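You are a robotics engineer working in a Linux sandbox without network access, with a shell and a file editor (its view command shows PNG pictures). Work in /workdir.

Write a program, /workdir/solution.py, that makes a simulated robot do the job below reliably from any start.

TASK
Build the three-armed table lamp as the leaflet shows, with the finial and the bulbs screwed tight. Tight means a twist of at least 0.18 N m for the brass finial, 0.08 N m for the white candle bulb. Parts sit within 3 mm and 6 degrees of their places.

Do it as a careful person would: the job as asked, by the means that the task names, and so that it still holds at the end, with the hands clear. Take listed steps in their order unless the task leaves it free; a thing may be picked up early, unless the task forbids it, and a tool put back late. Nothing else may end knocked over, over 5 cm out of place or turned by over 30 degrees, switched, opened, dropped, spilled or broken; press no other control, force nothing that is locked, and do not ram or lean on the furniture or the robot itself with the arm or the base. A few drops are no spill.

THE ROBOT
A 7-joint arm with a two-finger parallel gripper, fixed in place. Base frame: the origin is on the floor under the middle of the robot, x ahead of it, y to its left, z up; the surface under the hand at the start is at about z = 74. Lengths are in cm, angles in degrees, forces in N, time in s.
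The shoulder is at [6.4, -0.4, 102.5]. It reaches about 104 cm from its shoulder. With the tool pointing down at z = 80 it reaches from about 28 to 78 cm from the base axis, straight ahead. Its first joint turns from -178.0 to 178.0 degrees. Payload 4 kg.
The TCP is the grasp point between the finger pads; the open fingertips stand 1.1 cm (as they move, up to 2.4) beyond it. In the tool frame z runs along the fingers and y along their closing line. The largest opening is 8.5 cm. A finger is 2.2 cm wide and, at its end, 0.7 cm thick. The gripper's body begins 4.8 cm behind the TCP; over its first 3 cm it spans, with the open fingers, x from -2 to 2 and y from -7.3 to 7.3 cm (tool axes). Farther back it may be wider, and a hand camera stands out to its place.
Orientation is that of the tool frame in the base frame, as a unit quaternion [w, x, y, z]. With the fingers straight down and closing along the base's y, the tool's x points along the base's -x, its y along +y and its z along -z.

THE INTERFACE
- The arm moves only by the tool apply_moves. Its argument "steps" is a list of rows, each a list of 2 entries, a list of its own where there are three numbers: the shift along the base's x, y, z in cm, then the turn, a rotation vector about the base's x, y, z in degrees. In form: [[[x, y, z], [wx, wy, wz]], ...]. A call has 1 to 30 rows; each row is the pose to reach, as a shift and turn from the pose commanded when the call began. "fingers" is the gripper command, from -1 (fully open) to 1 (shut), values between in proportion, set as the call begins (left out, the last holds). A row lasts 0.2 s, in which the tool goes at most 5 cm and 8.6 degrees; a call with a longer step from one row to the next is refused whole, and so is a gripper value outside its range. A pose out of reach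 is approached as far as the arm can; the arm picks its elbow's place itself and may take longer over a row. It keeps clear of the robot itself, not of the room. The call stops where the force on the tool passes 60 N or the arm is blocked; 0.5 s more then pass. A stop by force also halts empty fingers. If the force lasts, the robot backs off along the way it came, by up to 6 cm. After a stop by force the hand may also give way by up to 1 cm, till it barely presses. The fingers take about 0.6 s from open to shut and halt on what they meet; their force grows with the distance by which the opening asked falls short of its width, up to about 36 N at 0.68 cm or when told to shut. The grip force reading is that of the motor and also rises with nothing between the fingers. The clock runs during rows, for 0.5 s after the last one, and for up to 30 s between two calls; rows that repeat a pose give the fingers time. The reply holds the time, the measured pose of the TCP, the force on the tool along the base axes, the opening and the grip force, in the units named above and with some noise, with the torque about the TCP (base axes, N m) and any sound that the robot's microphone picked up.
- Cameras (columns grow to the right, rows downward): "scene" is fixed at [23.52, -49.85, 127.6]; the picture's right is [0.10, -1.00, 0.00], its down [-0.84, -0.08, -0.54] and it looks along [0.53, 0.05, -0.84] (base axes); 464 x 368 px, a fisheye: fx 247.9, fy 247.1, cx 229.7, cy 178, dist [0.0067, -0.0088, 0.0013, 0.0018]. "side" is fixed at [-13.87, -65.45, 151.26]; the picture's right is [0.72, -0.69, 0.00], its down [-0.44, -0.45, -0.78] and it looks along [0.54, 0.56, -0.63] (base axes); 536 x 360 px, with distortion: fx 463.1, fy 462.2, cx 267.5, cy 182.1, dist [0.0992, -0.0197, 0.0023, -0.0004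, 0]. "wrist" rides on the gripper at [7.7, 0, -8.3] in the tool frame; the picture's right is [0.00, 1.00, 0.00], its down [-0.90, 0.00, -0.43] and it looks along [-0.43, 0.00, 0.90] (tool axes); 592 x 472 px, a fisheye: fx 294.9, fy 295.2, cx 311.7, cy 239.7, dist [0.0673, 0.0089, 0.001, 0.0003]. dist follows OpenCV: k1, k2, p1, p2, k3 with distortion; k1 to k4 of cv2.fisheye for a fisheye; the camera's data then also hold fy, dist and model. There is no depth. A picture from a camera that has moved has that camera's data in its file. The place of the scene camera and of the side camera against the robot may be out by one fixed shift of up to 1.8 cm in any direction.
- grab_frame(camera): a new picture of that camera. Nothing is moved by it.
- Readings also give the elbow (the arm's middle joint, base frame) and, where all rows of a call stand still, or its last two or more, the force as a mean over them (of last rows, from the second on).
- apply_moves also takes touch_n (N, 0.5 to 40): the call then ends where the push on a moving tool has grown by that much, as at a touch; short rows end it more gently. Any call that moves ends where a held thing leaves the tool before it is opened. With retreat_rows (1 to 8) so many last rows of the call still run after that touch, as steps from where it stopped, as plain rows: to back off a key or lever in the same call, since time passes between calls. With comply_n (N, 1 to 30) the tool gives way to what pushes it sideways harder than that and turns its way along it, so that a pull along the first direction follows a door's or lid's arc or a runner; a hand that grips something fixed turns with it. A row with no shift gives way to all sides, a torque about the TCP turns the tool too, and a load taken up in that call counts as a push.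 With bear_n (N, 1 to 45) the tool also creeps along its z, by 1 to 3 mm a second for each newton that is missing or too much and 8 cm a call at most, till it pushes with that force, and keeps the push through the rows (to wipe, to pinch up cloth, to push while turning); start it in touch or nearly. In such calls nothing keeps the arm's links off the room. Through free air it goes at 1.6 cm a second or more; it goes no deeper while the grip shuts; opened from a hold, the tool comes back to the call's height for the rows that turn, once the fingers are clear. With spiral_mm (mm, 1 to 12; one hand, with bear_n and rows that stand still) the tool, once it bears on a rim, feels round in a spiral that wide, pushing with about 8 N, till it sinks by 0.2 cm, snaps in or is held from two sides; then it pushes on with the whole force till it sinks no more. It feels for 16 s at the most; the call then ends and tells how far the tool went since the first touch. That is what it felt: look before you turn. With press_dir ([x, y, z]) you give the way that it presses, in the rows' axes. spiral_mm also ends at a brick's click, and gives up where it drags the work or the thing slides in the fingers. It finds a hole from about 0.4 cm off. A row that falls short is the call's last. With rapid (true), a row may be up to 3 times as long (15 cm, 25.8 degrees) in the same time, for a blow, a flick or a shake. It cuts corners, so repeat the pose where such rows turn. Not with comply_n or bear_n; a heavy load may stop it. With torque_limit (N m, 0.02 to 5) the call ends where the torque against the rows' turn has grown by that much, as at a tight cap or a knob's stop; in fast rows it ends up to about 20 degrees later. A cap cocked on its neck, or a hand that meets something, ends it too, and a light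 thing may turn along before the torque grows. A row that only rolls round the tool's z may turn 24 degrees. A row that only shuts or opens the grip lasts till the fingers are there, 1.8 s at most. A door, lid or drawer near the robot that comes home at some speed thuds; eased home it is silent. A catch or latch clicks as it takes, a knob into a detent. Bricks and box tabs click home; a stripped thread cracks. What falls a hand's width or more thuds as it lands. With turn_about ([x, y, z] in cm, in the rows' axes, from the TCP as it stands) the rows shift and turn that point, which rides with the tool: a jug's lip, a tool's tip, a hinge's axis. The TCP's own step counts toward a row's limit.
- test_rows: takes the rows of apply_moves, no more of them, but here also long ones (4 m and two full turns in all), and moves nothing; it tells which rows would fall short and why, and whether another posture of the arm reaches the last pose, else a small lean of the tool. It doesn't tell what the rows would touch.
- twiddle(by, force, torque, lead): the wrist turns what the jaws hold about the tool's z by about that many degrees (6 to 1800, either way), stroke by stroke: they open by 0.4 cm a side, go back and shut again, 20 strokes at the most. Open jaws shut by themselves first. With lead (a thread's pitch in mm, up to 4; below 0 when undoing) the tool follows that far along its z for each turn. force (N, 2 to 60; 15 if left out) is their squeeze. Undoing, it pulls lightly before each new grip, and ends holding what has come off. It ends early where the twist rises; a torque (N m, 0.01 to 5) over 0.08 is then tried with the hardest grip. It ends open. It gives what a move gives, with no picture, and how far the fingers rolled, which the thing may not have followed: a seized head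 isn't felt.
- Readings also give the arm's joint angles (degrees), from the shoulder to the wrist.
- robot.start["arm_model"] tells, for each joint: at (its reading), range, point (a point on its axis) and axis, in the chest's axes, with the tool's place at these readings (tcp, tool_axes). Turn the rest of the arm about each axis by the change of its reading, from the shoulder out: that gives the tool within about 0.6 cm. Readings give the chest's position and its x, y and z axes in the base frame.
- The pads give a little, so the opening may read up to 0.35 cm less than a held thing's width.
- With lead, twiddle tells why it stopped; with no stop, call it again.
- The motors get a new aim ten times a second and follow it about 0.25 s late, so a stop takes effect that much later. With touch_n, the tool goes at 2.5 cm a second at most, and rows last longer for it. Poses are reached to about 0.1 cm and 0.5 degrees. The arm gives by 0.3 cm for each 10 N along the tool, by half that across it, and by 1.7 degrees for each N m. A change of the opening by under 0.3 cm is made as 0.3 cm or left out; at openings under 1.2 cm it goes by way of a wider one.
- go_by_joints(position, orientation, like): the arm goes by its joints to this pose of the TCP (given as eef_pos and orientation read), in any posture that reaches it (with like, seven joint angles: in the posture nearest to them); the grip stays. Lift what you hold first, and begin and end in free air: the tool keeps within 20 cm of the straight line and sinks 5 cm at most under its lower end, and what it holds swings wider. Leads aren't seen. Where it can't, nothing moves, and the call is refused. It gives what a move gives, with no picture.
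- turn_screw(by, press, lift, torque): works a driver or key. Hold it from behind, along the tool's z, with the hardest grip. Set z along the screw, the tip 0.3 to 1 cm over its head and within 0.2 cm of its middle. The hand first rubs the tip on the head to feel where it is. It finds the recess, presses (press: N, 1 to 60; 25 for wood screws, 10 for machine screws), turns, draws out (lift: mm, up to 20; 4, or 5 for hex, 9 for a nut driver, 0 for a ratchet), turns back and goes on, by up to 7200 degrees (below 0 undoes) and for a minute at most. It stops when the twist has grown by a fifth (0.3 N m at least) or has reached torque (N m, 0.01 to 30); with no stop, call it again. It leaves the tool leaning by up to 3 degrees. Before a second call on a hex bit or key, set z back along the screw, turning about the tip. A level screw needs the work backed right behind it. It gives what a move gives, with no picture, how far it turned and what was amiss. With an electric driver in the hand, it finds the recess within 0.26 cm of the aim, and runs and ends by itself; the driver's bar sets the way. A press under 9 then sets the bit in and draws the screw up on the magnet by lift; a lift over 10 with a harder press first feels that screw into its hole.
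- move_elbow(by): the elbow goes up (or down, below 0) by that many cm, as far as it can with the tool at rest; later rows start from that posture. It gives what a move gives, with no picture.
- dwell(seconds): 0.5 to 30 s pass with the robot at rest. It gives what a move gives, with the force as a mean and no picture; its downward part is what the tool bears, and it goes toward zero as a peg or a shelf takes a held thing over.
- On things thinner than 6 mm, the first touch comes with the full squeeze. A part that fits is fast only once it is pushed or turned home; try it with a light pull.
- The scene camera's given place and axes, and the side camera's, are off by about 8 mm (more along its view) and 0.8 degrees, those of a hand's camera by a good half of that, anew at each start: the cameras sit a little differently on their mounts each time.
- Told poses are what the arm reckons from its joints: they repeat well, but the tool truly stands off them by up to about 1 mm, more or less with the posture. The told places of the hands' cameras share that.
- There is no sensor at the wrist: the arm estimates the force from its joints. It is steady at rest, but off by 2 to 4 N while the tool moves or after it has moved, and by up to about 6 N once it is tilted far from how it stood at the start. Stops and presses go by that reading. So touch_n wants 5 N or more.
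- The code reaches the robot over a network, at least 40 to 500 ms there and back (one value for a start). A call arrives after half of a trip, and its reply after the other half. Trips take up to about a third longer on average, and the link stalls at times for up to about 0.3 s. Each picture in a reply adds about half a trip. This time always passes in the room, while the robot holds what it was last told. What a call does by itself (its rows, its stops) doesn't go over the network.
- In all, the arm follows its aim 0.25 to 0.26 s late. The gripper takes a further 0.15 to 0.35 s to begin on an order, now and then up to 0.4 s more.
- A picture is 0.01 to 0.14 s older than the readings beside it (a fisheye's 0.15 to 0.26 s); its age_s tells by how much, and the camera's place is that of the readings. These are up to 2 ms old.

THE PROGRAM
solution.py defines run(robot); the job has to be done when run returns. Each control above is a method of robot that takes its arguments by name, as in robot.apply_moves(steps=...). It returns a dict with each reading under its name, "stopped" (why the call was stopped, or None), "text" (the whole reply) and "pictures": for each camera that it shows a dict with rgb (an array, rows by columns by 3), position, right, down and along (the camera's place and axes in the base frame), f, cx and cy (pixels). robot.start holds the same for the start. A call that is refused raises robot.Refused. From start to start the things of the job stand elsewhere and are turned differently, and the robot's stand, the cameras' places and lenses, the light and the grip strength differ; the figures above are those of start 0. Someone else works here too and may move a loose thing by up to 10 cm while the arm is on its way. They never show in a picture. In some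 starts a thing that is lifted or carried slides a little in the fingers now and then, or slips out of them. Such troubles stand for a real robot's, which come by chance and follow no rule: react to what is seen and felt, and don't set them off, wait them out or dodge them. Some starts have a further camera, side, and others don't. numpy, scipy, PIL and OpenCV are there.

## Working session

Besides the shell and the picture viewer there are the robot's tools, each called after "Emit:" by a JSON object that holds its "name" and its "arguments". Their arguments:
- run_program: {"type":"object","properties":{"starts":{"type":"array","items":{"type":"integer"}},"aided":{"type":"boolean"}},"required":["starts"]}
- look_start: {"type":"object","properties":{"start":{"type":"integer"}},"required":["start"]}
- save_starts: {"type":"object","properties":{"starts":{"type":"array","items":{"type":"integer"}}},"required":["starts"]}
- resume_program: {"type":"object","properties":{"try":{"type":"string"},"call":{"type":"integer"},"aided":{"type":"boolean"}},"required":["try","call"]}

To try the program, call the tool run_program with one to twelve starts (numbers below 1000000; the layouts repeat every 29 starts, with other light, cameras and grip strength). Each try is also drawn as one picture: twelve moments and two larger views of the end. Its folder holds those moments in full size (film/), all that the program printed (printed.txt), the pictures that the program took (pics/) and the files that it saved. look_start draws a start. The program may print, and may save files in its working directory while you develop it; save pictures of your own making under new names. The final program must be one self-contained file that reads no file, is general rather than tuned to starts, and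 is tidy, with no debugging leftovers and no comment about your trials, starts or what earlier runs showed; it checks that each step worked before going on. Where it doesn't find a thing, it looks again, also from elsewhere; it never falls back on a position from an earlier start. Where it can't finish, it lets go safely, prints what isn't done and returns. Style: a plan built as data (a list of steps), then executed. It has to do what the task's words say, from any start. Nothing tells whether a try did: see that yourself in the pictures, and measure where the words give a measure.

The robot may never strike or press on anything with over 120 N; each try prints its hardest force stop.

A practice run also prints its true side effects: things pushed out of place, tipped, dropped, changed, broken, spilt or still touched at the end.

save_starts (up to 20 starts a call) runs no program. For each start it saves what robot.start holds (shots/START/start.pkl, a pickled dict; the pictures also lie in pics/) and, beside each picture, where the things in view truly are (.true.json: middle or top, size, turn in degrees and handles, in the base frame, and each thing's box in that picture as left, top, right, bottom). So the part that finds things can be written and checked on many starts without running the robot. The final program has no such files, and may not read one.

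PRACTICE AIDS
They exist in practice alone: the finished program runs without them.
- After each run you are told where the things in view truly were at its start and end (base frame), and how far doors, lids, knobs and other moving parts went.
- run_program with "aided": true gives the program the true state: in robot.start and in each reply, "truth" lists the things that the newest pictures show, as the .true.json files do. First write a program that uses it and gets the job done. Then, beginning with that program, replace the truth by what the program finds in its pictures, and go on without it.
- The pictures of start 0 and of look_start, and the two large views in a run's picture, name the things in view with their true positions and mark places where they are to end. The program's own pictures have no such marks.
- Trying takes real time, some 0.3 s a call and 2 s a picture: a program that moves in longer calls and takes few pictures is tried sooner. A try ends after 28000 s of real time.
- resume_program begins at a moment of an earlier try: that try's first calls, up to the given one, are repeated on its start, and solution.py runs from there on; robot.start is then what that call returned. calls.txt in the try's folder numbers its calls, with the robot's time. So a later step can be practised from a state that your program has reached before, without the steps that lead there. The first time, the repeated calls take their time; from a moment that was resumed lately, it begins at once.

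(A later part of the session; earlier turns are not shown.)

```bash
cd /workdir && cat src/40_arm.py src/50_planner.py
```

```text
# ---------------------------------------------------------------- the arm

class Setback(Exception):
    """A step went wrong in a way that a new look and a new try may mend."""


def about_y(degrees):
    c, s = np.cos(np.radians(degrees)), np.sin(np.radians(degrees))
    return np.array([[c, 0, s], [0, 1, 0], [-s, 0, c]])


def about_z(degrees):
    c, s = np.cos(np.radians(degrees)), np.sin(np.radians(degrees))
    return np.array([[c, -s, 0], [s, c, 0], [0, 0, 1]])


def euler_zyz(R, sign):
    """Angles a, b, c with R = about_z(a) about_y(b) about_z(c), where b has the given sign."""
    return np.degrees([np.arctan2(sign * R[1, 2], sign * R[0, 2]), sign * np.arccos(np.clip(R[2, 2], -1, 1)),
                       np.arctan2(sign * R[2, 1], -sign * R[2, 0])])


def hand_down(heading):
    """Fingers straight down, with the camera's side of the hand toward `heading`."""
    return about_z(heading) @ np.diag([1., -1., -1.])


class Kinematics:
    """The arm as a ball shoulder, an elbow and a ball wrist."""
    LOW = np.array([-150, -110, -120, 17, -150, -112, -165])
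    HIGH = np.array([150, 110, 120, 142, 150, 112, 165])

    def __init__(self, start):
        model = start['arm_model']
        point = np.array(model['point'])
        shoulder = np.array([*point[0, :2], point[1, 2]])
        self.shoulder = shoulder + start['chest position']
        self.upper, self.fore, self.hand = np.linalg.norm(
            np.diff([shoulder, point[3], point[5], model['tcp']], axis=0), axis=1)

    def forward(self, q):
        """The tool's pose, the wrist and the elbow."""
        R = about_z(q[0]) @ about_y(q[1]) @ about_z(-q[2])
        elbow = self.shoulder + R[:, 2] * self.upper
        R = R @ about_y(q[3])
        wrist = elbow + R[:, 2] * self.fore
        R = R @ about_z(-q[4]) @ about_y(q[5]) @ about_z(180 - q[6])
        return Pose(wrist + R[:, 2] * self.hand, R), wrist, elbow

    def inverse(self, tool, swivel=0, bend=1):
        """Joint angles with the elbow swung aside by `swivel` and the wrist bent one way, or None."""
        reach = tool.p - tool.axis * self.hand - self.shoulder
        cosine = (reach @ reach - self.upper ** 2 - self.fore ** 2) / (2 * self.upper * self.fore)
        if abs(cosine) >= 1:
            return None
        elbow = np.arccos(cosine)
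        lean = np.arctan2(np.hypot(*reach[:2]), reach[2]) - np.arctan2(
            self.fore * np.sin(elbow), self.upper + self.fore * cosine)
        R = about_z(bearing(reach)) @ about_y(np.degrees(lean))
        if swivel:
            R = turn(reach, swivel) @ R
        upper = min((euler_zyz(R, sign) for sign in (1, -1)), key=lambda angles: abs(angles[2]))
        wrist = euler_zyz((R @ about_y(np.degrees(elbow))).T @ tool.R @ about_z(180), bend)
        q = np.array([*upper * (1, 1, -1), np.degrees(elbow), *wrist * (-1, 1, -1)])
        return q if ((q > self.LOW) & (q < self.HIGH)).all() else None

    def strain(self, q):
        """How awkward a posture is: near joint limits, with the elbow aside or the wrist straight."""
        room = np.minimum(q - self.LOW, self.HIGH - q)
        return ((np.maximum(0, 1 - room / 20) ** 2).sum() + (q[2] / 50) ** 2 + .3 * (q[4] / 90) ** 2
                + .3 * (q[6] / 90) ** 2 + 3 * max(0, 1 - abs(q[5]) / 22) ** 2 + .3 * (q[5] < 0))

    def postures(self, *tools):
        """Ways to pass through these nearby poses in one posture: rows of joint angles, the easiest first."""
        ways = []
        for swivel, bend in itertools.product((0, 25, -25), (1, -1)):
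            way = list(itertools.takewhile(lambda q: q is not None, (self.inverse(t, swivel, bend) for t in tools)))
            if len(way) == len(tools) and np.ptp(way, axis=0).max() < 50:
                ways.append(np.array(way))
        return sorted(ways, key=lambda way: max(map(self.strain, way)))


class Arm:
    """The robot's controls, with the latest readings."""

    def __init__(self, robot):
        self.robot, self.reading = robot, robot.start

    @property
    def tool(self):
        return Pose(self.reading['eef_pos'], Rotation.from_quat(np.roll(self.reading['orientation'], -1)).as_matrix())

    @property
    def joints(self):
        return np.array(self.reading['joint angles'], float)

    @property
    def width(self):
        return float(self.reading['width'])

    def call(self, control, **arguments):
        """Works one control and returns why it stopped, if it did."""
        try:
            self.reading = getattr(self.robot, control)(**arguments)
        except self.robot.Refused as refusal:
            raise Setback(f'{control} was refused: {refusal}') from None
        return self.reading['stopped']

    def swing(self, target, joints):
        """Goes by the joints through free air."""
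        quaternion = np.roll(Rotation.from_matrix(target.R).as_quat(), 1)
        stop = self.call('go_by_joints', position=target.p.tolist(), orientation=quaternion.tolist(),
                         like=joints.tolist())
        if stop or np.linalg.norm(self.tool.p - target.p) > 1:
            raise Setback(f'a move ended early: {stop}')

    def move(self, shift, spin=np.zeros(3), step=2.5, **options):
        """Goes straight by a shift (cm) and a turn (degrees). Tells whether it got there without a stop."""
        goal = self.tool.p + shift
        count = int(np.clip(np.ceil(max(np.linalg.norm(shift) / step, np.linalg.norm(spin) / 5)), 1, 30))
        rows = [[(shift * share).tolist(), (spin * share).tolist()] for share in np.arange(1, count + 1) / count]
        return not self.call('apply_moves', steps=rows, **options) and np.linalg.norm(self.tool.p - goal) < .6

    def go(self, shift, spin=np.zeros(3), **options):
        """A straight move that has to get there."""
        if not self.move(shift, spin, **options):
            raise Setback(f'a straight move ended early: {self.reading["stopped"]}')

    def set_fingers(self, width):
        self.move(np.zeros(3), fingers=float(np.clip(1 - width / 4.25, -1, 1)))


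# ---------------------------------------------------------------- planning moves

# The pads meet a part `height` above its foot, where it is `width` wide, `bite` behind the fingertips.
Grip = collections.namedtuple('Grip', 'height bite width')
GRIPS = {'baluster': [Grip(2.75, 1.3, 3.7)], 'collar': [Grip(.6, 1, 3.2)], 'finial': [Grip(2.6, 1.3, 2.8)],
         'cup': [Grip(1, 1, 5.8)], 'sleeve': [Grip(2.8, 1.1, 2.7)], 'bulb': [Grip(4.7, 1.4, 3.4), Grip(.7, .7, 1.2)],
         'shade': [Grip(9.7, 1.7, 5.8), Grip(4.5, 1.3, 5.8)]}
PLAY = 1.1
HOVER = 12
TWIST_RISE = 6.5
CRUISE = TABLE + 11.5

# Where a part is to rest, at which tilt, and from how far above it has to come down.
Target = collections.namedtuple('Target', 'spot tilt rise')
# A pose of the tool that is reached straight from above, with the joint angles up there.
Descent = collections.namedtuple('Descent', 'cost tool width rise joints')


def hand_points(width):
    return np.vstack([finger_shape(round(min(width, 8.5), 1)).skin, WRIST_SHAPE.skin])


def grasps(body, skews):
    """Rows of (cost, tool pose, width) for taking a resting part, the plainest first."""
    axis = body.pose.axis
    if abs(axis[2]) > .7:
        lines = [(0, turn(axis, spin) @ unit(np.cross(axis, EX))) for spin in range(0, 360, 15)]
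    else:
        level = unit(np.cross(EZ, axis))
        lines = [(abs(roll) / 8 + abs(skew) / 4, turn(EZ, skew) @ turn(axis, roll) @ level * side)
                 for side, roll, skew in itertools.product((1, -1), range(-36, 37, 12), skews)]
    rows = []
    for grip, (cost, y), lean in itertools.product(GRIPS[body.kind], lines, range(-70, 71, 10)):
        z = turn(y, lean) @ unit(y * y[2] - EZ)
        tool = Pose(body.pose.out(EZ * grip.height) - z * (fingertip(grip.width) - grip.bite),
                    np.stack([np.cross(y, z), y, z], 1))
        lowest = min(tool.out(finger_shape(round(grip.width + play, 1)).skin)[:, 2].min() for play in (0, PLAY))
        lift = max(0, TABLE + .25 - lowest)
        if lift < (1.2 if abs(axis[2]) > .7 else .6 * grip.bite) and lift * abs(y[2]) < .1:
            rows.append((cost + abs(lean) / 40 + (lean / 60) ** 4, tool.shifted(EZ * lift), grip.width))
    return sorted(rows, key=lambda row: row[0])


def upright(grasp):
    """A rotation of the tool that stands the held part upright."""
    return Rotation.align_vectors([EZ, EY], [grasp.axis, EY], [1e6, 1])[0].as_matrix()


class Planner:
    """Finds poses and routes for the hand that keep clear of the known things."""
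    ROBOT = Body('robot', Pose(), Shape(tube(0, 19, 0, 112), step=20))

    def __init__(self, start, things):
        self.kinematics, self.things = Kinematics(start), things
        self.failed = []

    def gap(self, points, limit, skip=None):
        low, high = points.min(0) - limit, points.max(0) + limit
        for body in (*self.things, self.ROBOT):
            if body is not skip and np.linalg.norm(np.clip(body.middle, low, high) - body.middle) < body.shape.radius:
                limit = body.gap(points, limit)
        return limit

    def forearm_is_clear(self, joints):
        _, wrist, elbow = self.kinematics.forward(joints)
        return min(wrist[2], elbow[2]) > TABLE + 7.5 and self.gap(np.linspace(wrist, elbow, 9)[:7], 7) >= 7

    def descent(self, tool, width, rise, part=None):
        """Checks the way straight down to a pose, with the fingers open around a part of this width."""
        hand = tool.out(hand_points(width + PLAY))
        if hand[:, 2].min() < TABLE + .1 or tool.out(WRIST_SHAPE.skin)[:, 2].min() < TABLE + 1:
            return None
        postures = self.kinematics.postures(tool.shifted(EZ * rise), tool)
        way = next((way for way in postures if self.forearm_is_clear(way[1])), None)
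        if way is None or part and part.gap(hand, .3) < .3:
            return None
        gap = self.gap(hand, 2, part)
        if gap < .3 or any(self.gap(hand[::2] + EZ * up, .3, part) < .3 for up in np.arange(rise, 0, -2)):
            return None
        tried = sum(np.linalg.norm(tool.p - old.p) < 3 and np.trace(tool.R.T @ old.R) > 2.8 for old in self.failed)
        return Descent(max(map(self.kinematics.strain, way)) + .7 * (2 - gap) ** 2 + 3 * tried,
                       tool, width, rise, way[0])

    def placing(self, kind, grasp, width, target, joints=None):
        """The best descent that sets a part down on the target; `grasp` is its pose in the tool frame."""
        stood, found = upright(grasp), []
        for tilt, heading in itertools.product({target.tilt, -target.tilt}, range(0, 360, 15)):
            goal = resting_pose(kind, target.spot, tilt, heading)
            R = goal.R @ stood
            descent = self.descent(Pose(goal.p - R @ grasp.p, R), width, target.rise)
            if descent:
                awkward = 2 * goal.axis @ unit((goal.p - self.kinematics.shoulder) * (1, 1, 0))
                detour = 0 if joints is None else np.linalg.norm(descent.joints - joints) / 200
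                found.append(descent._replace(cost=descent.cost + awkward + detour))
        return min(found, key=lambda descent: descent.cost, default=None)

    def picking(self, part, target, skews=(0,)):
        """The best descent for taking the part so that it can be set down on the target."""
        best, placings = None, {}
        for cost, tool, width in grasps(part, skews):
            if best and cost > best.cost:
                break
            grasp = tool.inverse() @ part.pose
            key = (*np.round(grasp.axis, 1), round(grasp.p @ grasp.axis / 3))
            if placings.get(key, True) is None:
                continue
            descent = self.descent(tool, width, HOVER, part)
            if descent and (not best or cost + descent.cost < best.cost):
                if key not in placings:
                    placings[key] = self.placing(part.kind, grasp, width, target._replace(rise=target.rise + 1.5))
                if placings[key]:
                    descent = descent._replace(cost=cost + descent.cost + max(0, placings[key].cost))
                    best = min(best or descent, descent, key=lambda d: d.cost)
        return best

    def twisting(self, part, point, width):
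        """The best descent of the upright hand to this point, over a part that is to be screwed in."""
        found = filter(None, (self.descent(Pose(point, hand_down(heading)), width, TWIST_RISE, part)
                              for heading in range(0, 360, 15)))
        return min(found, key=lambda descent: descent.cost - descent.joints[6] / 100, default=None)

    def pull_needed(self, lamp):
        """The shift of the lamp toward the robot that lets the upright hand get over each bulb."""
        inward = unit((self.kinematics.shoulder - lamp.pose.p) * (1, 1, 0))
        over_bulbs = lamp.pose.out(SOCKETS) + EZ * (15.3 + TWIST_RISE)
        for distance in np.arange(0, 20, .25):
            if all(self.kinematics.postures(Pose(point + inward * distance, hand_down(0))) for point in over_bulbs):
                break
        return inward * (distance + .7) * (distance > 0)

    def free_spots(self, part, area):
        """A few roomy spots in easy reach; `area` is the hull of places known to be on the table."""
        spots = table_grid(*WORK_AREA, 2).reshape(-1, 3)
        spots = spots[(spots[:, :2] @ area.equations[:, :2].T + area.equations[:, 2]).max(1) < -4]
        taken = np.vstack([body.skin[:, :2] for body in self.things if body is not part])
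        room = KDTree(taken).query(spots[:, :2])[0] - part.shape.radius
        merit = np.minimum(room, 8) - .2 * abs(np.linalg.norm((spots - self.kinematics.shoulder)[:, :2], axis=1) - 52)
        chosen = []
        for i in np.argsort(-merit):
            if len(chosen) < 3 and room[i] > .5 and all(np.linalg.norm(spots[i] - spot) > 10 for spot in chosen):
                chosen.append(spots[i])
        return chosen

    def route(self, start, goal, load):
        """Postures that lead from start to goal over the things; `load` are the points that ride on the tool."""
        def poses(a, b):
            return [(q, self.kinematics.forward(q)[0].out(load)) for q in np.linspace(a, b, 2 + int(abs(b - a).max() / 3))]

        def clear(a, b, margin, floor):
            return all(points[:, 2].min() >= floor and self.gap(points, margin) >= margin and self.forearm_is_clear(q)
                       for q, points in poses(a, b))

        def lifted(q, height):
            """The posture with the shoulder turned up until the load is this high."""
            q = q.copy()
            while self.kinematics.forward(q)[0].out(load)[:, 2].min() < height and q[1] > -60:
                q[1] -= .5
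            return q

        legs = 1 + int((abs(goal - start) / (45, 40, 45, 40, 50, 40, 170)).max())
        for height in (CRUISE + extra for extra in (1, 4, 7, 10, 14, 18, 24, 32)):
            path = [lifted(q, height) for q in np.linspace(start, goal, legs + 1)]
            if (all(clear(a, b, 2.5, CRUISE - 1) for a, b in zip(path, path[1:]))
                    and clear(start, path[0], 0, TABLE) and clear(path[-1], goal, .2, TABLE)):
                path = [start, *path, goal]
                return [b for a, b in zip(path, path[1:]) if abs(b - a).max() > .1] or [goal]
        raise Setback('there is no free route')
```

```bash
cd /workdir && cat src/60_builder.py src/90_dev.py; cat build.sh
```

```text
# ---------------------------------------------------------------- building

# A part's foot passes the `top` of its peg and comes to rest at `height`, both above the table.
Seat = collections.namedtuple('Seat', 'height top')
SEATS = {'baluster': Seat(5.5, 14.4), 'collar': Seat(11.9, 14.4), 'finial': Seat(13.85, 14.4), 'cup': Seat(6, 10.7),
         'sleeve': Seat(6.5, 10.7), 'bulb': Seat(9.5, 10.7), 'shade': Seat(6.5, 17.5)}
# Screwing takes a part `travel` cm further down, by `pitch` mm a turn, until the twist is `torque` N m.
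Thread = collections.namedtuple('Thread', 'travel pitch torque')
THREADS = {'finial': Thread(.78, 1.2, .24), 'bulb': Thread(.8, 2.6, .115)}
NEARLY_ON_TABLE = (1, 1, .05, .001, .001, .3)
# Sideways offsets at which a part that has landed on a rim is tried again.
HOPS = [np.zeros(3)] + [turn(EZ, angle) @ EX * radius for radius, count in ((.11, 6), (.22, 10))
                        for angle in np.arange(count) * 360 / count]


class Builder:
    """Keeps track of the things on the table and carries out the steps of the plan."""

    def __init__(self, robot):
        self.robot, self.arm = robot, Arm(robot)
        self.camera = Camera(robot.start['pictures']['wrist'], self.arm.tool)
        self.things, self.mounted, self.doubted = [], [], set()
        self.planner = Planner(robot.start, self.things)
        self.lamp = self.table_area = self.held = self.grasp = None

    # -- looking

    @property
    def bodies(self):
        return [*self.things, self.held] if self.held else self.things

    def missing(self):
        return collections.Counter(COUNTS) - collections.Counter(body.kind for body in self.bodies + self.mounted)

    def look(self):
        self.arm.call('dwell', seconds=.5)
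        view = View(self.camera, self.robot.grab_frame(camera='wrist')['pictures']['wrist'], self.arm.width)
        if self.held:
            self.held.pose = view.tool @ self.grasp
        return view

    def look_around(self, radius, azimuths):
        """Pictures from an arc high over the table, looking along it first one way and then the other."""
        kinematics, views = self.planner.kinematics, []
        for side in (1, -1) if self.arm.joints[6] > 0 else (-1, 1):
            for azimuth in side * np.array(azimuths):
                tool = Pose(kinematics.shoulder + about_z(azimuth) @ (radius, 0, 3.5), hand_down(azimuth + 90 * side))
                self.travel(kinematics.inverse(tool))
                views.append(self.look())
        return views

    def survey(self, step=None):
        """Finds every thing anew, with more views from elsewhere as long as one is missing."""
        views = []
        for radius, azimuths in ((55, (70, 45, 20, -5, -30)), (63, (55, 30, 5, -20)), (40, (60, 25, -10, -45))):
            views += self.look_around(radius, azimuths)
            if self.held:
                self.drop_if_lost(views[-1])
            self.things[:] = [body for body in self.things if settle(body, views, self.bodies, 3)]
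            if self.lamp not in self.things:
                lamp = find_lamp(self.lamp.shape if self.lamp else SHAPES['base'], views)
                if lamp is None:
                    continue
                self.lamp = lamp
                self.things.append(lamp)
            if step and self.missing()[step.kind]:
                part = Body(step.kind, self.seat_pose(step))
                if settle(part, views, self.bodies, 2):
                    self.things.append(part)
            self.things += find(self.missing(), views, self.bodies)
            if not self.missing():
                break
        if self.lamp not in self.things:
            raise Setback('the lamp base was not found')
        if self.table_area is None:
            fit(self.things, views, self.things, ON_TABLE, (1, 0), calibrate=True)
            self.table_area = ConvexHull(np.vstack([body.middle for body in self.things] + [self.lamp.skin])[:, :2])

    def check_surroundings(self, view, spot):
        """Raises a setback when a thing near the spot is no longer where it was."""
        for body in self.things:
            if body not in self.doubted and np.linalg.norm((body.middle - spot)[:2]) < 22 + body.shape.radius:
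                trial, others = copy.copy(body), [other for other in self.bodies if other is not body]
                fit([trial], [view], others, ON_TABLE, (3, 0))
                share, count = agreement(trial, [view], others)
                if count > 30 and share < .3:
                    self.doubted.add(body)
                    raise Setback(f'the {body.kind} seems to have moved')

    def refine(self, body, views, spread=ON_TABLE):
        """Fits a thing that should be about where it was."""
        fit([body], views, self.bodies, spread, (5, 2, 0, 0))
        if agreement(body, views[-1:], self.bodies)[0] < .4:
            raise Setback(f'the {body.kind} is not where it should be')

    def refine_lamp(self, views):
        pose = self.lamp.pose
        self.lamp.pose = Pose((*pose.p[:2], TABLE), about_z(bearing(pose.R[:, 0])))
        self.refine(self.lamp, views, NEARLY_ON_TABLE)

    def drop_if_lost(self, view):
        """Measures how the held part sits in the fingers, and forgets it if it is gone."""
        trials = [Body(self.held.kind, self.held.pose.shifted(-EZ * slid)) for slid in (0, .7)]
        for trial in trials:
            fit([trial], [view], self.things, (.3, .3, .3, .1, .1, .1), (10, 5, 2, 0, 0))
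        best = max(trials, key=lambda trial: evidence(trial, [view], self.things))
        if self.arm.width < .6:
            self.held = None
        elif agreement(best, [view], self.things)[0] > .4:
            self.held.pose, self.grasp = best.pose, view.tool.inverse() @ best.pose

    def look_at_held(self):
        kind, view = self.held.kind, self.look()
        self.drop_if_lost(view)
        if not self.held:
            raise Setback(f'the {kind} has slipped out of the fingers')
        return view

    # -- moving

    def travel(self, joints):
        load = hand_points(self.arm.width)[::3]
        if self.held:
            load = np.vstack([load, self.grasp.out(self.held.shape.skin)])
        for posture in self.planner.route(self.arm.joints, joints, load):
            self.arm.swing(self.planner.kinematics.forward(posture)[0], posture)

    def steer(self, now, goal, **options):
        """Goes straight from the pose `now`, as a picture gives it, to `goal`."""
        self.arm.go(goal.p - now.p, rotvec(goal.R @ now.R.T), **options)

    def steer_held(self, view, foot, axis):
        """Brings the held part's foot to this point, with its axis along `axis`."""
        R = Rotation.align_vectors([axis], [self.held.pose.axis])[0].as_matrix() @ view.tool.R
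        self.steer(view.tool, Pose(foot - R @ self.grasp.p, R), step=1)

    def held_height(self):
        return (self.arm.tool @ self.grasp).p[2]

    def lower(self, height, force=6):
        """Lowers the held part until it touches. Returns how far its foot stays above `height`."""
        self.arm.move(EZ * (height - .3 - self.held_height()), step=.25, touch_n=force)
        return self.held_height() - height

    def let_go(self, rise):
        part, self.held = self.held, None
        part.pose = self.arm.tool @ self.grasp
        self.things.append(part)
        self.arm.set_fingers(self.arm.width + PLAY)
        self.arm.go(EZ * rise, step=1)
        return part

    def back_off(self):
        """After a setback: rises clear of the things, as far as the arm can."""
        if self.arm.width < .6:
            self.held = None
        if not self.held:
            self.arm.set_fingers(self.arm.width + .5)
        self.arm.move(EZ * np.clip(TABLE + 30 - self.arm.tool.p[2], 0, HOVER), step=1)

    # -- handling parts

    def pick(self, part, descent):
        planned = descent.tool.inverse() @ part.pose
        self.planner.failed.append(descent.tool)
        self.arm.set_fingers(descent.width + PLAY)
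        self.travel(descent.joints)
        views = []
        for height in (HOVER / 2, 0):
            views.append(self.look())
            self.refine(part, views)
            self.check_surroundings(views[-1], part.middle)
            self.steer(views[-1].tool, (part.pose @ planned.inverse()).shifted(EZ * height), step=.5, touch_n=8)
        self.arm.set_fingers(0)
        view = self.look()
        if abs(self.arm.width - descent.width) > .8:
            raise Setback(f'the fingers closed to {self.arm.width:.1f} cm on the {part.kind}')
        fit([part], [view], self.things, (.3, .3, .02, .01, .01, .3), (10, 5, 2, 0, 0))
        self.things.remove(part)
        self.held, self.grasp = part, view.tool.inverse() @ part.pose
        self.arm.go(EZ * descent.rise, step=1)

    def stopovers(self, part):
        """Targets on the table from which the part could be taken afresh."""
        spots = self.planner.free_spots(part, self.table_area)
        return [Target(spot, tilt, HOVER) for tilt in RESTING_TILTS[part.kind] for spot in spots]

    def set_down(self):
        """Puts the held part on a free spot of the table, upright if that can be done."""
        kind = self.held.kind
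        for target in self.stopovers(self.held):
            descent = self.planner.placing(kind, self.grasp, self.arm.width, target, self.arm.joints)
            if descent:
                break
        else:
            raise Setback(f'there is no room to put the {kind} down')
        goal = descent.tool @ self.grasp
        self.travel(descent.joints)
        view = self.look_at_held()
        self.check_surroundings(view, target.spot)
        self.steer_held(view, goal.p + EZ * (HOVER - 2), goal.axis)
        if self.lower(goal.p[2]) > .8:
            raise Setback(f'the {kind} met something above the table')
        part = self.let_go(descent.rise)
        part.pose = goal
        self.refine(part, [self.look()])

    def set_aside(self, parts):
        """Moves one of the parts to a free spot in easy reach."""
        for part in parts:
            for target in self.stopovers(part):
                descent = self.planner.picking(part, target, (0, -15, 15, -30, 30))
                if descent:
                    self.pick(part, descent)
                    return self.set_down()
        raise Setback('the hand cannot get at the part')

    def seat_pose(self, step):
        return self.lamp.pose @ Pose(step.peg + EZ * SEATS[step.kind].height)

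    def seat_target(self, step):
        seat = SEATS[step.kind]
        return Target(self.seat_pose(step).p, 0, max(seat.top - seat.height + 3, 7))

    def seated_part(self, step):
        seat = self.seat_pose(step)
        return next((body for body in self.things if body.kind == step.kind and body.pose.axis[2] > .99
                     and within(seat.into([body.pose.p]), (-.3, -.3, -1.2), .3).size), None)

    def fetch(self, step):
        """Takes the handiest part of the kind. If none can go to its seat in one grip, moves one first."""
        parts = [body for body in self.things if body.kind == step.kind]
        if not parts:
            raise Setback(f'no {step.kind} was found')
        options = [(self.planner.picking(part, self.seat_target(step)), part) for part in parts]
        options = [option for option in options if option[0]]
        if not options:
            return self.set_aside(parts)
        descent, part = min(options, key=lambda option: option[0].cost)
        self.pick(part, descent)

    def deliver(self, step):
        """Sets the held part on its seat. If this grip doesn't allow that, puts it down for another."""
        descent = self.planner.placing(step.kind, self.grasp, self.arm.width, self.seat_target(step), self.arm.joints)
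        if not descent:
            return self.set_down()
        self.planner.failed.append(descent.tool)
        self.travel(descent.joints)
        seat, views = SEATS[step.kind], []
        for _ in range(4):
            views.append(self.look_at_held())
            self.refine_lamp(views[:1] + views[1:][-1:])
            foot = self.lamp.pose.out(step.peg + EZ * (seat.top + .7))
            if np.linalg.norm((foot - self.held.pose.p) * (1, 1, .2)) < .035:
                break
            self.steer_held(views[-1], foot, EZ)
        middle, height = self.arm.tool.p, self.seat_pose(step).p[2]
        for hop in HOPS:
            if hop.any():
                self.arm.go(EZ * .3)
                self.arm.go((middle + hop - self.arm.tool.p) * (1, 1, 0))
            if self.lower(height) < .22 or self.lower(height, 9) < .22:
                break
        else:
            raise Setback(f'the {step.kind} does not go down on its seat')
        part = self.let_go(descent.rise)
        view = self.look()
        self.refine_lamp([view])
        part.pose = self.seat_pose(step)
        self.refine(part, [view])

    def screw_tight(self, step, part):
        thread, grip = THREADS[step.kind], GRIPS[step.kind][0]
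        lift = EZ * (grip.height + fingertip(grip.width) - 1.5)
        descent = self.planner.twisting(part, part.pose.p + lift, grip.width)
        if not descent:
            raise Setback(f'the hand cannot get over the {step.kind}')
        self.planner.failed.append(descent.tool)
        self.arm.set_fingers(grip.width + PLAY)
        self.travel(descent.joints)
        view = self.look()
        self.refine_lamp([view])
        self.refine(part, [view])
        self.steer(view.tool, Pose(self.seat_pose(step).p + lift, descent.tool.R), step=.5, touch_n=8)
        for _ in range(6):
            stop = self.arm.call('twiddle', by=1800, force=20, torque=thread.torque, lead=thread.pitch)
            if stop:
                break
        self.arm.go(EZ * descent.rise, step=1)
        if 'torque' not in (stop or ''):
            raise Setback(f'the {step.kind} did not come tight: {stop}')
        view = self.look()
        self.refine_lamp([view])
        loose, tight = (Body(step.kind, self.seat_pose(step).shifted(-EZ * sunk)) for sunk in (0, thread.travel))
        if agreement(tight, [view], [self.lamp])[0] < agreement(loose, [view], [self.lamp])[0]:
            raise Setback(f'the {step.kind} has not gone down its thread')

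    # -- the steps of the plan

    def install(self, step):
        while not self.seated_part(step):
            if self.held and self.held.kind != step.kind:
                self.set_down()
            elif self.held:
                self.deliver(step)
            else:
                self.fetch(step)
        part = self.seated_part(step)
        at = step.peg + EZ * SEATS[step.kind].height
        if step.kind in THREADS:
            self.screw_tight(step, part)
            at -= EZ * THREADS[step.kind].travel
        self.things.remove(part)
        self.mounted.append(Body(step.kind, Pose(at)))
        self.lamp.shape = Shape(*self.lamp.shape.solids, *[Lathe(s.a, s.paint, at) for s in part.shape.solids])

    def draw_lamp_near(self, step):
        """Slides the lamp by its rod toward the robot if the upright hand couldn't reach a bulb."""
        lamp = self.lamp
        pull = self.planner.pull_needed(lamp)
        if not pull.any():
            return
        path = np.vstack([lamp.skin + pull * share for share in (.5, 1)])
        for part in [body for body in self.things if body.kind in SEATS and body.gap(path, .7) < .7]:
            self.set_aside([part])
        tools = [Pose(lamp.pose.out(EZ * 11), hand_down(bearing(pull) + side)) for side in (90, -90, 60, -60, 0)]
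        descent = next(filter(None, (self.planner.descent(tool, 1.4, 8) for tool in tools)), None)
        if not descent:
            raise Setback('the hand cannot get at the rod')
        self.arm.set_fingers(descent.width + PLAY)
        self.travel(descent.joints)
        view = self.look()
        self.refine_lamp([view])
        self.steer(view.tool, Pose(lamp.pose.out(EZ * 11), descent.tool.R), step=.5, touch_n=8)
        self.arm.set_fingers(0)
        before = self.arm.tool.p
        self.arm.move(pull, step=.3)
        self.arm.set_fingers(descent.width + PLAY)
        lamp.pose = lamp.pose.shifted(self.arm.tool.p - before)
        self.arm.move(EZ * descent.rise, step=1)
        view = self.look()
        fit([lamp], [view], self.things, ON_TABLE, (16, 8))
        self.refine_lamp([view])

    def finish(self, step):
        kinematics = self.planner.kinematics
        self.travel(kinematics.inverse(Pose(kinematics.shoulder + (38, 0, 8), hand_down(0))))

    def carry_out(self, step):
        """Does one step, with a new look and a new try after each setback. Tells whether it is done."""
        self.doubted.clear()
        self.planner.failed.clear()
        for attempt in range(5):
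            try:
                if attempt:
                    self.back_off()
                    self.survey(step)
                step.action(self, step)
                return True
            except Setback as setback:
                print(f'{step.name}: {setback}')
        return False


# ---------------------------------------------------------------- the plan

Step = collections.namedtuple('Step', 'name action kind peg', defaults=(None, None))
PLAN = [
    Step('find the parts', Builder.survey),
    Step('bring the lamp within reach', Builder.draw_lamp_near),
    *[Step(f'fit the {kind}', Builder.install, kind, np.zeros(3)) for kind in ('baluster', 'collar', 'finial')],
    *[Step(f'fit {kind} {number}', Builder.install, kind, socket)
      for kind in ('cup', 'sleeve', 'bulb', 'shade') for number, socket in enumerate(SOCKETS, 1)],
    Step('stand clear', Builder.finish),
]


def run(robot):
    builder = Builder(robot)
    for index, step in enumerate(PLAN):
        if not builder.carry_out(step):
            print('Not done:', ', '.join(rest.name for rest in PLAN[index:]))
            return
    print('The lamp is built.')


# ==== development hooks
import pickle, builtins, time, traceback, sys
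_f = open('out.txt', 'w'); _t0 = time.time(); _log = open('log.pkl', 'wb'); _n = [0, 0]
def _say(*a): builtins.print(*a, file=_f, flush=True)
def print(*a): _say('PRINT', *a); builtins.print(str(' '.join(map(str, a)))[:110])
np.set_printoptions(suppress=True, precision=2, linewidth=220)
def _wrap(cls, name, after=None, before=None):
    old = getattr(cls, name)
    def new(self, *a, **k):
        if before: before(self, *a, **k)
        r = old(self, *a, **k)
        if after: after(self, r, *a, **k)
        return r
    setattr(cls, name, new)
def _pose(p): return (p.p, p.R)
def _after_call(self, r, control, **k):
    _n[0] += 1; o = self.reading
    known = ('stopped', 'text', 'time_s', 'eef_pos', 'orientation', 'contact_force', 'ft_torque', 'width', 'grasp_force', 'joint angles', 'elbow', "joints allow a turn about the tool's z of", 'chest position', 'chest axes', 'truth', 'pictures', 'mean force', 'arm_model')
    extra = {a: v for a, v in o.items() if a not in known and not a.startswith('stopped')}
    if control != 'dwell' or r or 'sound' in str(extra):
        _say(f'   c{_n[0]}', control[:5], o['time_s'], o['eef_pos'], np.round(k['steps'][-1], 2).ravel().tolist() if 'steps' in k else '', 'F', o['contact_force'], 'w', o['width'], 'j', np.round(o['joint angles']).astype(int).tolist(), ('STOP ' + r[:170]) if r else '', extra or '')
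_wrap(Arm, 'call', _after_call)
_View = View.__init__
def _view(self, camera, picture, width): _View(self, camera, picture, width); self.picture = picture
View.__init__ = _view
def _after_look(self, v):
    _n[0] += 1; p = dict(v.picture); p['rgb'] = cv2.imencode('.png', p['rgb'])[1]; del v.picture
    who = [f.name for f in traceback.extract_stack() if f.name not in ('new', '_after_look', 'look_at_held')][-1]
    pickle.dump(dict(who=who, picture=p, width=v.width, told=_pose(self.camera.told), mount=_pose(self.camera.mount), things=[(b.kind, *_pose(b.pose)) for b in self.things], held=self.held and (self.held.kind, *_pose(self.held.pose)), mounted=[(b.kind, b.pose.p) for b in self.mounted], joints=self.arm.joints, truth=self.arm.reading.get('truth'), call=_n[0]), _log); _log.flush()
    if who != 'look_around': _say(f'   c{_n[0]} view {_n[1]} {who}')
    _n[1] += 1
_wrap(Builder, 'look', _after_look)
_refine = Builder.refine
def _ref(self, body, views, *a, **k):
    p = body.middle
    try: _refine(self, body, views, *a, **k)
    finally: _say('      refine', body.kind, body.middle - p, np.array(agreement(body, views[-1:], self.bodies)))
Builder.refine = _ref
def _held(self, r, view, *a):
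    if self.held: _say('      held', self.held.kind, self.grasp.p, np.degrees(self.grasp.axis), np.array(agreement(self.held, [view], self.things)))
_wrap(Builder, 'drop_if_lost', _held)
_wrap(Builder, 'pick', lambda s, r, p, d: _say('      grasp', s.grasp.p, np.degrees(s.grasp.axis)), lambda s, p, d: _say('  pick', p.kind, p.middle, p.pose.axis, 'cost %.1f lean %.0f' % (d.cost, angle_between(d.tool.axis, -EZ))))
_wrap(Builder, 'lower', lambda s, r, *a, **k: _say('      lower', s.held.kind, round(r, 2)))
_wrap(Builder, 'carry_out', None, lambda s, st: _say('STEP', st.name, 'c%d' % _n[0], s.arm.reading['time_s'], int(time.time() - _t0), int(time.process_time())))
for _name in ('set_down', 'deliver', 'screw_tight', 'look_around'): _wrap(Builder, _name, None, lambda s, *a, _name=_name: _say('  ' + _name, 'view', _n[1]))
_find = find
def find(*a, **k):
    r = _find(*a, **k); _say('  found', [(b.kind, b.middle.round(1).tolist(), round(angle_between(b.pose.axis, EZ))) for b in r]); return r
_run = run
def run(robot):
    try: _run(robot)
    except Exception: _say(traceback.format_exc()); raise
    _say('END', int(time.time() - _t0), int(time.process_time()))
#!/bin/sh
cd /workdir
if [ "$1" = final ]; then cat src/[1-8]*.py > solution.py; else cat src/[1-9]*.py > solution.py; fi
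python3 -m py_compile solution.py && wc -l solution.py
```

```bash
cd /workdir && cat dev/lib.py dev/show.py dev/crops.py dev/brief.sh dev/t4.py; ls runs dev; ls runs/012_start0 | head; nproc
```

```text
import os; os.environ['OMP_NUM_THREADS']='1'; os.environ['OPENBLAS_NUM_THREADS']='1'
import glob,pickle,sys,time,json
_src=''.join(open(f).read() for f in sorted(glob.glob('/workdir/src/[1-8]*.py')))
open('/tmp/all.py','w').write(_src)
exec(compile(_src,'/tmp/all.py','exec'))
np.set_printoptions(suppress=True,precision=2,linewidth=200)
def sheet(ims,cols,scale=1):
    ims=[cv2.resize(i,None,fx=scale,fy=scale,interpolation=cv2.INTER_AREA) if scale!=1 else i for i in ims]
    while len(ims)%cols: ims.append(np.zeros_like(ims[0]))
    return np.vstack([np.hstack(ims[i:i+cols]) for i in range(0,len(ims),cols)])
def tool_of(r): return Pose(r['eef_pos'], Rotation.from_quat(np.roll(r['orientation'], -1)).as_matrix())
def load11(s):
    st=pickle.load(open(f'/workdir/shots/{s}/start.pkl','rb')); L=pickle.load(open(f'/workdir/runs/011_start{s}/log.pkl','rb'))
    cam=Camera(st['pictures']['wrist'],tool_of(st)); V=[]
    T={}
    for l in L:
        if l[0]=='again': continue
        v=View(cam,l[3],8.5); v.rgb=l[3]['rgb']; V.append(v)
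        for t in l[2].get('truth',[]): T[tuple(t['centre'])]=t
    return st,cam,V,list(T.values())
def draw(v,bodies,others=None,scale=1,crop=None):
    im=cv2.resize(v.rgb[...,::-1],None,fx=scale,fy=scale,interpolation=cv2.INTER_CUBIC)
    for b in bodies:
        P,T,N=b.edges(v.pose.p,.012*np.linalg.norm(b.middle-v.pose.p)); ok=v.sees(P+.03*N+.1*unit(v.pose.p-P),others or bodies)
        for p in (v.project(P[ok])+.5)*scale-.5: cv2.circle(im,tuple(int(x) for x in np.rint(p)),0 if scale<3 else 1,(0,255,0),-1)
    return im
def kind_of(t):
    n=t['name']
    for k in ('base','baluster','collar','finial','cup','sleeve','bulb','shade'):
        if k in n: return k
def true_bodies(T):
    B=[]
    for t in T:
        k=kind_of(t); c=np.array(t['centre'])
        if k=='base':
            R=about_z(t['yaw']+90); B.append(Body(k,Pose([*(c-R@EX*1.3)[:2],74],R)))
        elif t['tilt']==0: B.append(Body(k,Pose([*c[:2],74])))
    return B
def load11c(s):
    st,cam,V,T=load11(s); p,R,vs,bs=pickle.load(open('/workdir/dev/cal11.pkl','rb'))[s]
    cam.mount=Pose(p,R)
    for v,t in zip(V,vs): v.tool=Pose(*t); v.window=cam.window(8.5)
    return st,cam,V,T,[Body(k,Pose(p,R)) for k,p,R in bs]
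def loadw(s):
    st,cam,V,T=load11(s); p,R,bs=pickle.load(open(f'/workdir/dev/world{s}.pkl','rb')); cam.mount=Pose(p,R)
    for v in V: v.window=cam.window(8.5)
    return st,cam,V,T,[Body(k,Pose(p,R)) for k,p,R in bs]
def paintim(v):
    C=dict(brass=(0,160,255),pink=(180,100,255),blue=(255,80,0),white=(255,255,255),wood=(40,90,40),black=(90,0,90),grey=(90,90,90))
    return np.clip(sum(p[...,None]*np.array(C[k]) for k,p in v.paints.items())*(.3+.7*v.window[...,None]),0,255).astype(np.uint8)
def crop(v,b,others,size=260):
    t=v.trace(b,others,0)
    uv=v.project(b.skin); c=(uv.min(0)+uv.max(0))/2; h=np.ptp(uv,axis=0).max()/2+5; k=size/(2*h)
    M=np.array([[k,0,size/2-k*c[0]],[0,k,size/2-k*c[1]]]); im=cv2.warpAffine(np.ascontiguousarray(v.rgb[...,::-1]),M,(size,size),flags=cv2.INTER_CUBIC)
    if t is not None:
        for p,o,s in zip(v.project(t.points),t.offset,t.strength):
            cv2.circle(im,tuple(int(x) for x in np.rint(M@[*p,1])),1,(255,0,0) if s<.3 else (0,255,0) if abs(o)<.9 else (0,0,255),-1)
    return im
def plan_im(B,extra=(),k=3):
    im=np.full((int(115*k),int(140*k),3),245,np.uint8); f=lambda P:np.rint(np.c_[(75-P[:,1])*k,(115-P[:,0])*k]).astype(np.int32)
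    C=dict(leaflet=(200,200,200),base=(120,160,160),rack=(120,180,220),baluster=(255,0,0),collar=(0,160,200),finial=(0,80,200),cup=(0,200,255),sleeve=(0,160,0),bulb=(60,60,60),shade=(160,120,255))
    for r in (30,72): cv2.circle(im,tuple(int(x) for x in f(np.array([[6,0.]]))[0]),int(r*k),(200,200,255))
    for b in B:
        for p in f(b.skin): cv2.circle(im,tuple(int(x) for x in p),1 if b.kind in FURNISHINGS else 0,C[b.kind],-1)
    for P in extra:
        for p in f(P): cv2.circle(im,tuple(int(x) for x in p),0,(0,0,255),-1)
    return im
def readlog(run):
    L=[]
    with open(f'/workdir/runs/{run}/log.pkl','rb') as f:
        while True:
            try: L.append(pickle.load(f))
            except Exception: break
    return L
def restore(e,cam=None):
    p=dict(e['picture']); p['rgb']=cv2.imdecode(p['rgb'],1)
    if cam is None: cam=Camera(p,Pose()); cam.told=Pose(*e['told']); cam.mount=Pose(*e['mount'])
    v=View(cam,p,e['width']); v.rgb=p['rgb']
    B=[Body(k,Pose(a,R)) for k,a,R in e['things']]
    for b in B:
        if b.kind=='base' and e['mounted']: b.shape=Shape(*b.shape.solids,*[Lathe(s.a,s.paint,at) for k,at in e['mounted'] for s in SHAPES[k].solids])
    h=e['held'] and Body(e['held'][0],Pose(*e['held'][1:]))
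    return v,B,h
def marked(v,B,scale=1):
    im=cv2.resize(v.rgb[...,::-1],None,fx=scale,fy=scale,interpolation=cv2.INTER_CUBIC)
    for b in B:
        t=v.trace(b,B,0)
        if t is not None:
            for p,o,s in zip((v.project(t.points)+.5)*scale-.5,t.offset,t.strength):
                cv2.circle(im,tuple(int(x) for x in np.rint(p)),1,(255,0,0) if s<.3 else (0,255,0) if abs(o)<1 else (0,0,255),-1)
    return im
class FakeRobot:
    class Refused(Exception): pass
    def __init__(s,n): s.start=pickle.load(open(f'/workdir/shots/{n%29}/start.pkl','rb'))
def builder_at(run,i):
    L=readlog(run.replace('_','_start')); v,B,h=restore(L[i]); b=Builder(FakeRobot(int(run.split('_')[1]))); b.camera=v.camera
    b.things[:]=B; b.lamp=[x for x in B if x.kind=='base'][0]; b.held=h; b.grasp=h and v.tool.inverse()@h.pose
    b.mounted=[Body(k,Pose(p)) for k,p in L[i]['mounted']]
    B0=next(e for e in L if e['things']); b.table_area=ConvexHull(np.array([Body(k,Pose(p,R)).middle[:2] for k,p,R in B0['things']]))
    return b,v,L
import sys; sys.path.insert(0,'/workdir/dev')
from lib import *
# show.py scale cols run:i,j,k ...
ims=[]
for a in sys.argv[3:]:
    run,ii=a.split(':'); L=readlog(run.replace('_','_start'))
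    for i in map(int,ii.split(',')):
        v,B,h=restore(L[i]); im=marked(v,B+([h] if h else []),float(sys.argv[1])); cv2.putText(im,f'{run}:{i} {L[i]["who"]}',(4,14),0,.5,(0,255,255)); ims.append(im)
cv2.imwrite('/workdir/v/s.png',sheet(ims,int(sys.argv[2])))
import sys; sys.path.insert(0,'/workdir/dev')
from lib import *
# crops.py size cols run:i,j,k ... : the held part, or the thing nearest the TCP
ims=[]
for a in sys.argv[3:]:
    run,ii=a.split(':'); L=readlog(run.replace('_','_start'))
    for i in map(int,ii.split(',')):
        v,B,h=restore(L[i]); b=h or min([b for b in B if b.kind!='base'],key=lambda b:np.linalg.norm((b.middle-v.tool.p)[:2]))
        im=crop(v,b,B,int(sys.argv[1])); cv2.putText(im,f'{run}:{i} {L[i]["who"]}',(4,14),0,.5,(0,255,255)); ims.append(im)
cv2.imwrite('/workdir/v/s.png',sheet(ims,int(sys.argv[2])))
#!/bin/sh
# brief.sh run : condensed log
grep -v "^   c[0-9]* \(apply\|go_by\|dwell\)" /workdir/runs/$1/out.txt | sed 's/   c[0-9]* view \([0-9]*\).*/ v\1/; s/   c[0-9]* twidd [0-9.]* \[[^,]*,[^,]*, \([0-9.]*\).*rolled.: \([0-9]*\).*/ tw \1 \2/; s/refine /r:/; s/  */ /g; s/\[ /[/g; s/ \]/]/g; s/\([^0-9]\)0\./\1./g' | tr -d '\n' | sed 's/STEP/\nSTEP/g'; echo
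import sys; sys.path.insert(0,'/workdir/dev')
from lib import *
SE=dict(baluster=(5.5,14.4),collar=(11.9,14.4),finial=(13.85,14.4),cup=(6,10.7),sleeve=(6.5,10.7),bulb=(9.5,10.7),shade=(6.5,17.5))
for s in map(int,sys.argv[1:]):
    st=pickle.load(open(f'/workdir/shots/{s}/start.pkl','rb'))
    B=[Body(k,Pose(p,R)) for k,p,R in pickle.load(open(f'/workdir/dev/world{s}.pkl','rb'))[2]]; lamp=B[0]
    P=Planner(st,B); t0=time.time(); out=[]; area=ConvexHull(np.array([b.middle[:2] for b in B])); q=np.array(st['joint angles'])
    for k,pegs in [(k,[np.zeros(3)]) for k in ('baluster','collar','finial')]+[(k,SOCKETS) for k in ('cup','sleeve','bulb','shade')]:
        for peg in pegs:
            T=Target(lamp.pose.out(peg+EZ*SE[k][0]),0,max(SE[k][1]-SE[k][0]+3,7))
            opts=[(P.picking(b,T),b) for b in B if b.kind==k]; ok=[o for o in opts if o[0]]
            if ok:
                d,b=min(ok,key=lambda o:o[0].cost); r1=P.route(q,d.joints,hand_points(d.width+PLAY)[::3]); B.remove(b); g=d.tool.inverse()@b.pose
                e=P.placing(k,g,d.width,T,d.joints); r2=P.route(d.joints,e.joints,np.vstack([hand_points(d.width),g.out(b.shape.skin)])[::3]); q=e.joints
                out.append(f'{k[:2]}{d.cost:.1f}/{angle_between(d.tool.axis,-EZ):.0f}/{angle_between(e.tool.axis,-EZ)*np.sign(e.tool.R[2,0]):.0f}/{len(r1)}{len(r2)}')
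            else:
                b=opts[0][1]; r=None
                for tilt,spot in itertools.product(RESTING_TILTS[k],P.free_spots(b,area)):
                    r=P.picking(b,Target(spot,tilt,HOVER),(0,-15,15,-30,30))
                    if r: break
                out.append(f'{k.upper()} '+(f'staged {tilt} {r.cost:.1f}/{angle_between(r.tool.axis,-EZ):.0f} skew {90-angle_between(r.tool.R[:,1],b.pose.axis):.0f}' if r else 'FAIL')); B.remove(b)
            so=[copy.copy(x) for x in b.shape.solids]
            for x in so: x.at=peg+EZ*(SE[k][0]-.8*(k in('bulb','finial')))
            lamp.shape=Shape(*lamp.shape.solids,*so)
    print(s,' '.join(out),round(time.time()-t0),flush=True)
dev:
ba.py
base0.py
brief.sh
cal11.pkl
cam.py
crops.py
exp2.py
exp_base.py
fitshape.py
lib.py
rect.py
sheet.py
show.py
t1.py
t2.py
t3.py
t4.py
world0.pkl
world1.pkl
world10.pkl
world11.pkl
world2.pkl
world3.pkl
world4.pkl
world5.pkl
world6.pkl
world7.pkl
world8.pkl
world9.pkl
x0.npy

runs:
003_start4
004_start0
005_start0
006_start0
007_start0
008_start0
009_start0
010_start0
011_start0
011_start1
011_start10
011_start11
011_start2
011_start3
011_start4
011_start5
011_start6
011_start7
011_start8
011_start9
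012_start0
012_start6
calls.txt
film
film.png
log.pkl
out.txt
pics
printed.txt
solution.py
2
```

```bash
cd /workdir && grep -n -B3 "refused" runs/012_start0/out.txt | cut -c1-420 | head -50; grep -h STEP runs/012_start0/out.txt
```

```text
788-   c667 go_by 1253.2 [47.34, -48.79, 95.86]  F [-0.7, 0.7, 1.4] w 3.31 j [-44, 29, 2, 97, 20, 19, 2]  
789-   c668 go_by 1255.9 [57.43, -42.36, 96.1]  F [-2.7, 2.0, 1.8] w 3.31 j [-47, 32, -2, 108, 45, -18, 6]  
790-   c669 go_by 1258.7 [60.34, -20.18, 96.65]  F [1.2, 1.0, 2.4] w 3.31 j [-46, 36, 0, 120, 69, -58, 11]  
791:PRINT fit bulb 2: go_by_joints was refused: it found no way there; nothing moved
--
812-   c706 go_by 1321.0 [61.55, -46.92, 95.99]  F [-0.4, 0.6, 3.3] w 3.31 j [-37, 37, 0, 87, 36, 15, 62]  
813-   c707 go_by 1323.7 [65.97, -36.92, 95.98]  F [0.4, 0.7, 3.5] w 3.31 j [-40, 36, 0, 102, 56, -23, 46]  
814-   c708 go_by 1326.5 [61.96, -16.66, 96.37]  F [2.7, 0.4, 2.3] w 3.31 j [-43, 37, -1, 117, 74, -59, 32]  
815:PRINT fit bulb 2: go_by_joints was refused: it found no way there; nothing moved
--
836-   c745 go_by 1391.2 [79.0, -5.26, 99.84]  F [0.4, 1.2, 2.4] w 3.29 j [1, 35, 2, 86, 33, 15, -43]  
837-   c746 go_by 1393.8 [76.27, -9.27, 100.31]  F [1.4, 0.1, 2.9] w 3.29 j [-16, 33, 0, 102, 56, -22, -25]  
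838-   c747 go_by 1396.5 [64.58, -4.64, 100.04]  F [3.2, 0.2, 3.2] w 3.29 j [-32, 34, -1, 117, 75, -59, -3]  
839:PRINT fit bulb 2: go_by_joints was refused: it found no way there; nothing moved
--
860-   c784 go_by 1456.9 [61.59, -46.95, 96.28]  F [-0.5, 0.1, 2.9] w 3.29 j [-36, 37, 0, 87, 39, 15, 60]  
861-   c785 go_by 1459.6 [65.95, -36.95, 95.73]  F [-0.3, 0.7, 2.7] w 3.29 j [-40, 36, 0, 102, 56, -22, 47]  
862-   c786 go_by 1462.4 [61.86, -16.64, 96.08]  F [1.5, 1.3, 2.4] w 3.29 j [-43, 38, -1, 117, 74, -59, 33]  
863:PRINT fit bulb 2: go_by_joints was refused: it found no way there; nothing moved
--
884-   c823 go_by 1524.5 [78.79, -5.33, 99.97]  F [0.5, 2.8, 2.8] w 3.24 j [0, 34, 2, 87, 34, 14, -44]  
885-   c824 go_by 1527.3 [76.13, -9.46, 100.56]  F [1.7, 1.1, 2.5] w 3.24 j [-16, 32, -1, 102, 56, -21, -24]  
886-   c825 go_by 1530.0 [64.54, -4.8, 100.21]  F [3.1, 0.5, 2.1] w 3.24 j [-32, 33, -2, 117, 75, -58, -2]  
887:PRINT fit bulb 2: go_by_joints was refused: it found no way there; nothing moved
STEP find the parts c0 0.0 0 0
STEP bring the lamp within reach c31 44.9 47 24
STEP fit the baluster c31 44.9 47 24
STEP fit the collar c60 117.3 87 27
STEP fit the finial c104 173.3 137 30
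STEP fit cup 1 c195 474.1 381 36
STEP fit cup 2 c338 667.2 568 45
STEP fit cup 3 c365 709.9 600 48
STEP fit sleeve 1 c396 754.4 640 51
STEP fit sleeve 2 c429 812.0 691 64
STEP fit sleeve 3 c461 863.4 733 74
STEP fit bulb 1 c489 910.4 768 79
STEP fit bulb 2 c651 1225.1 1172 92
```

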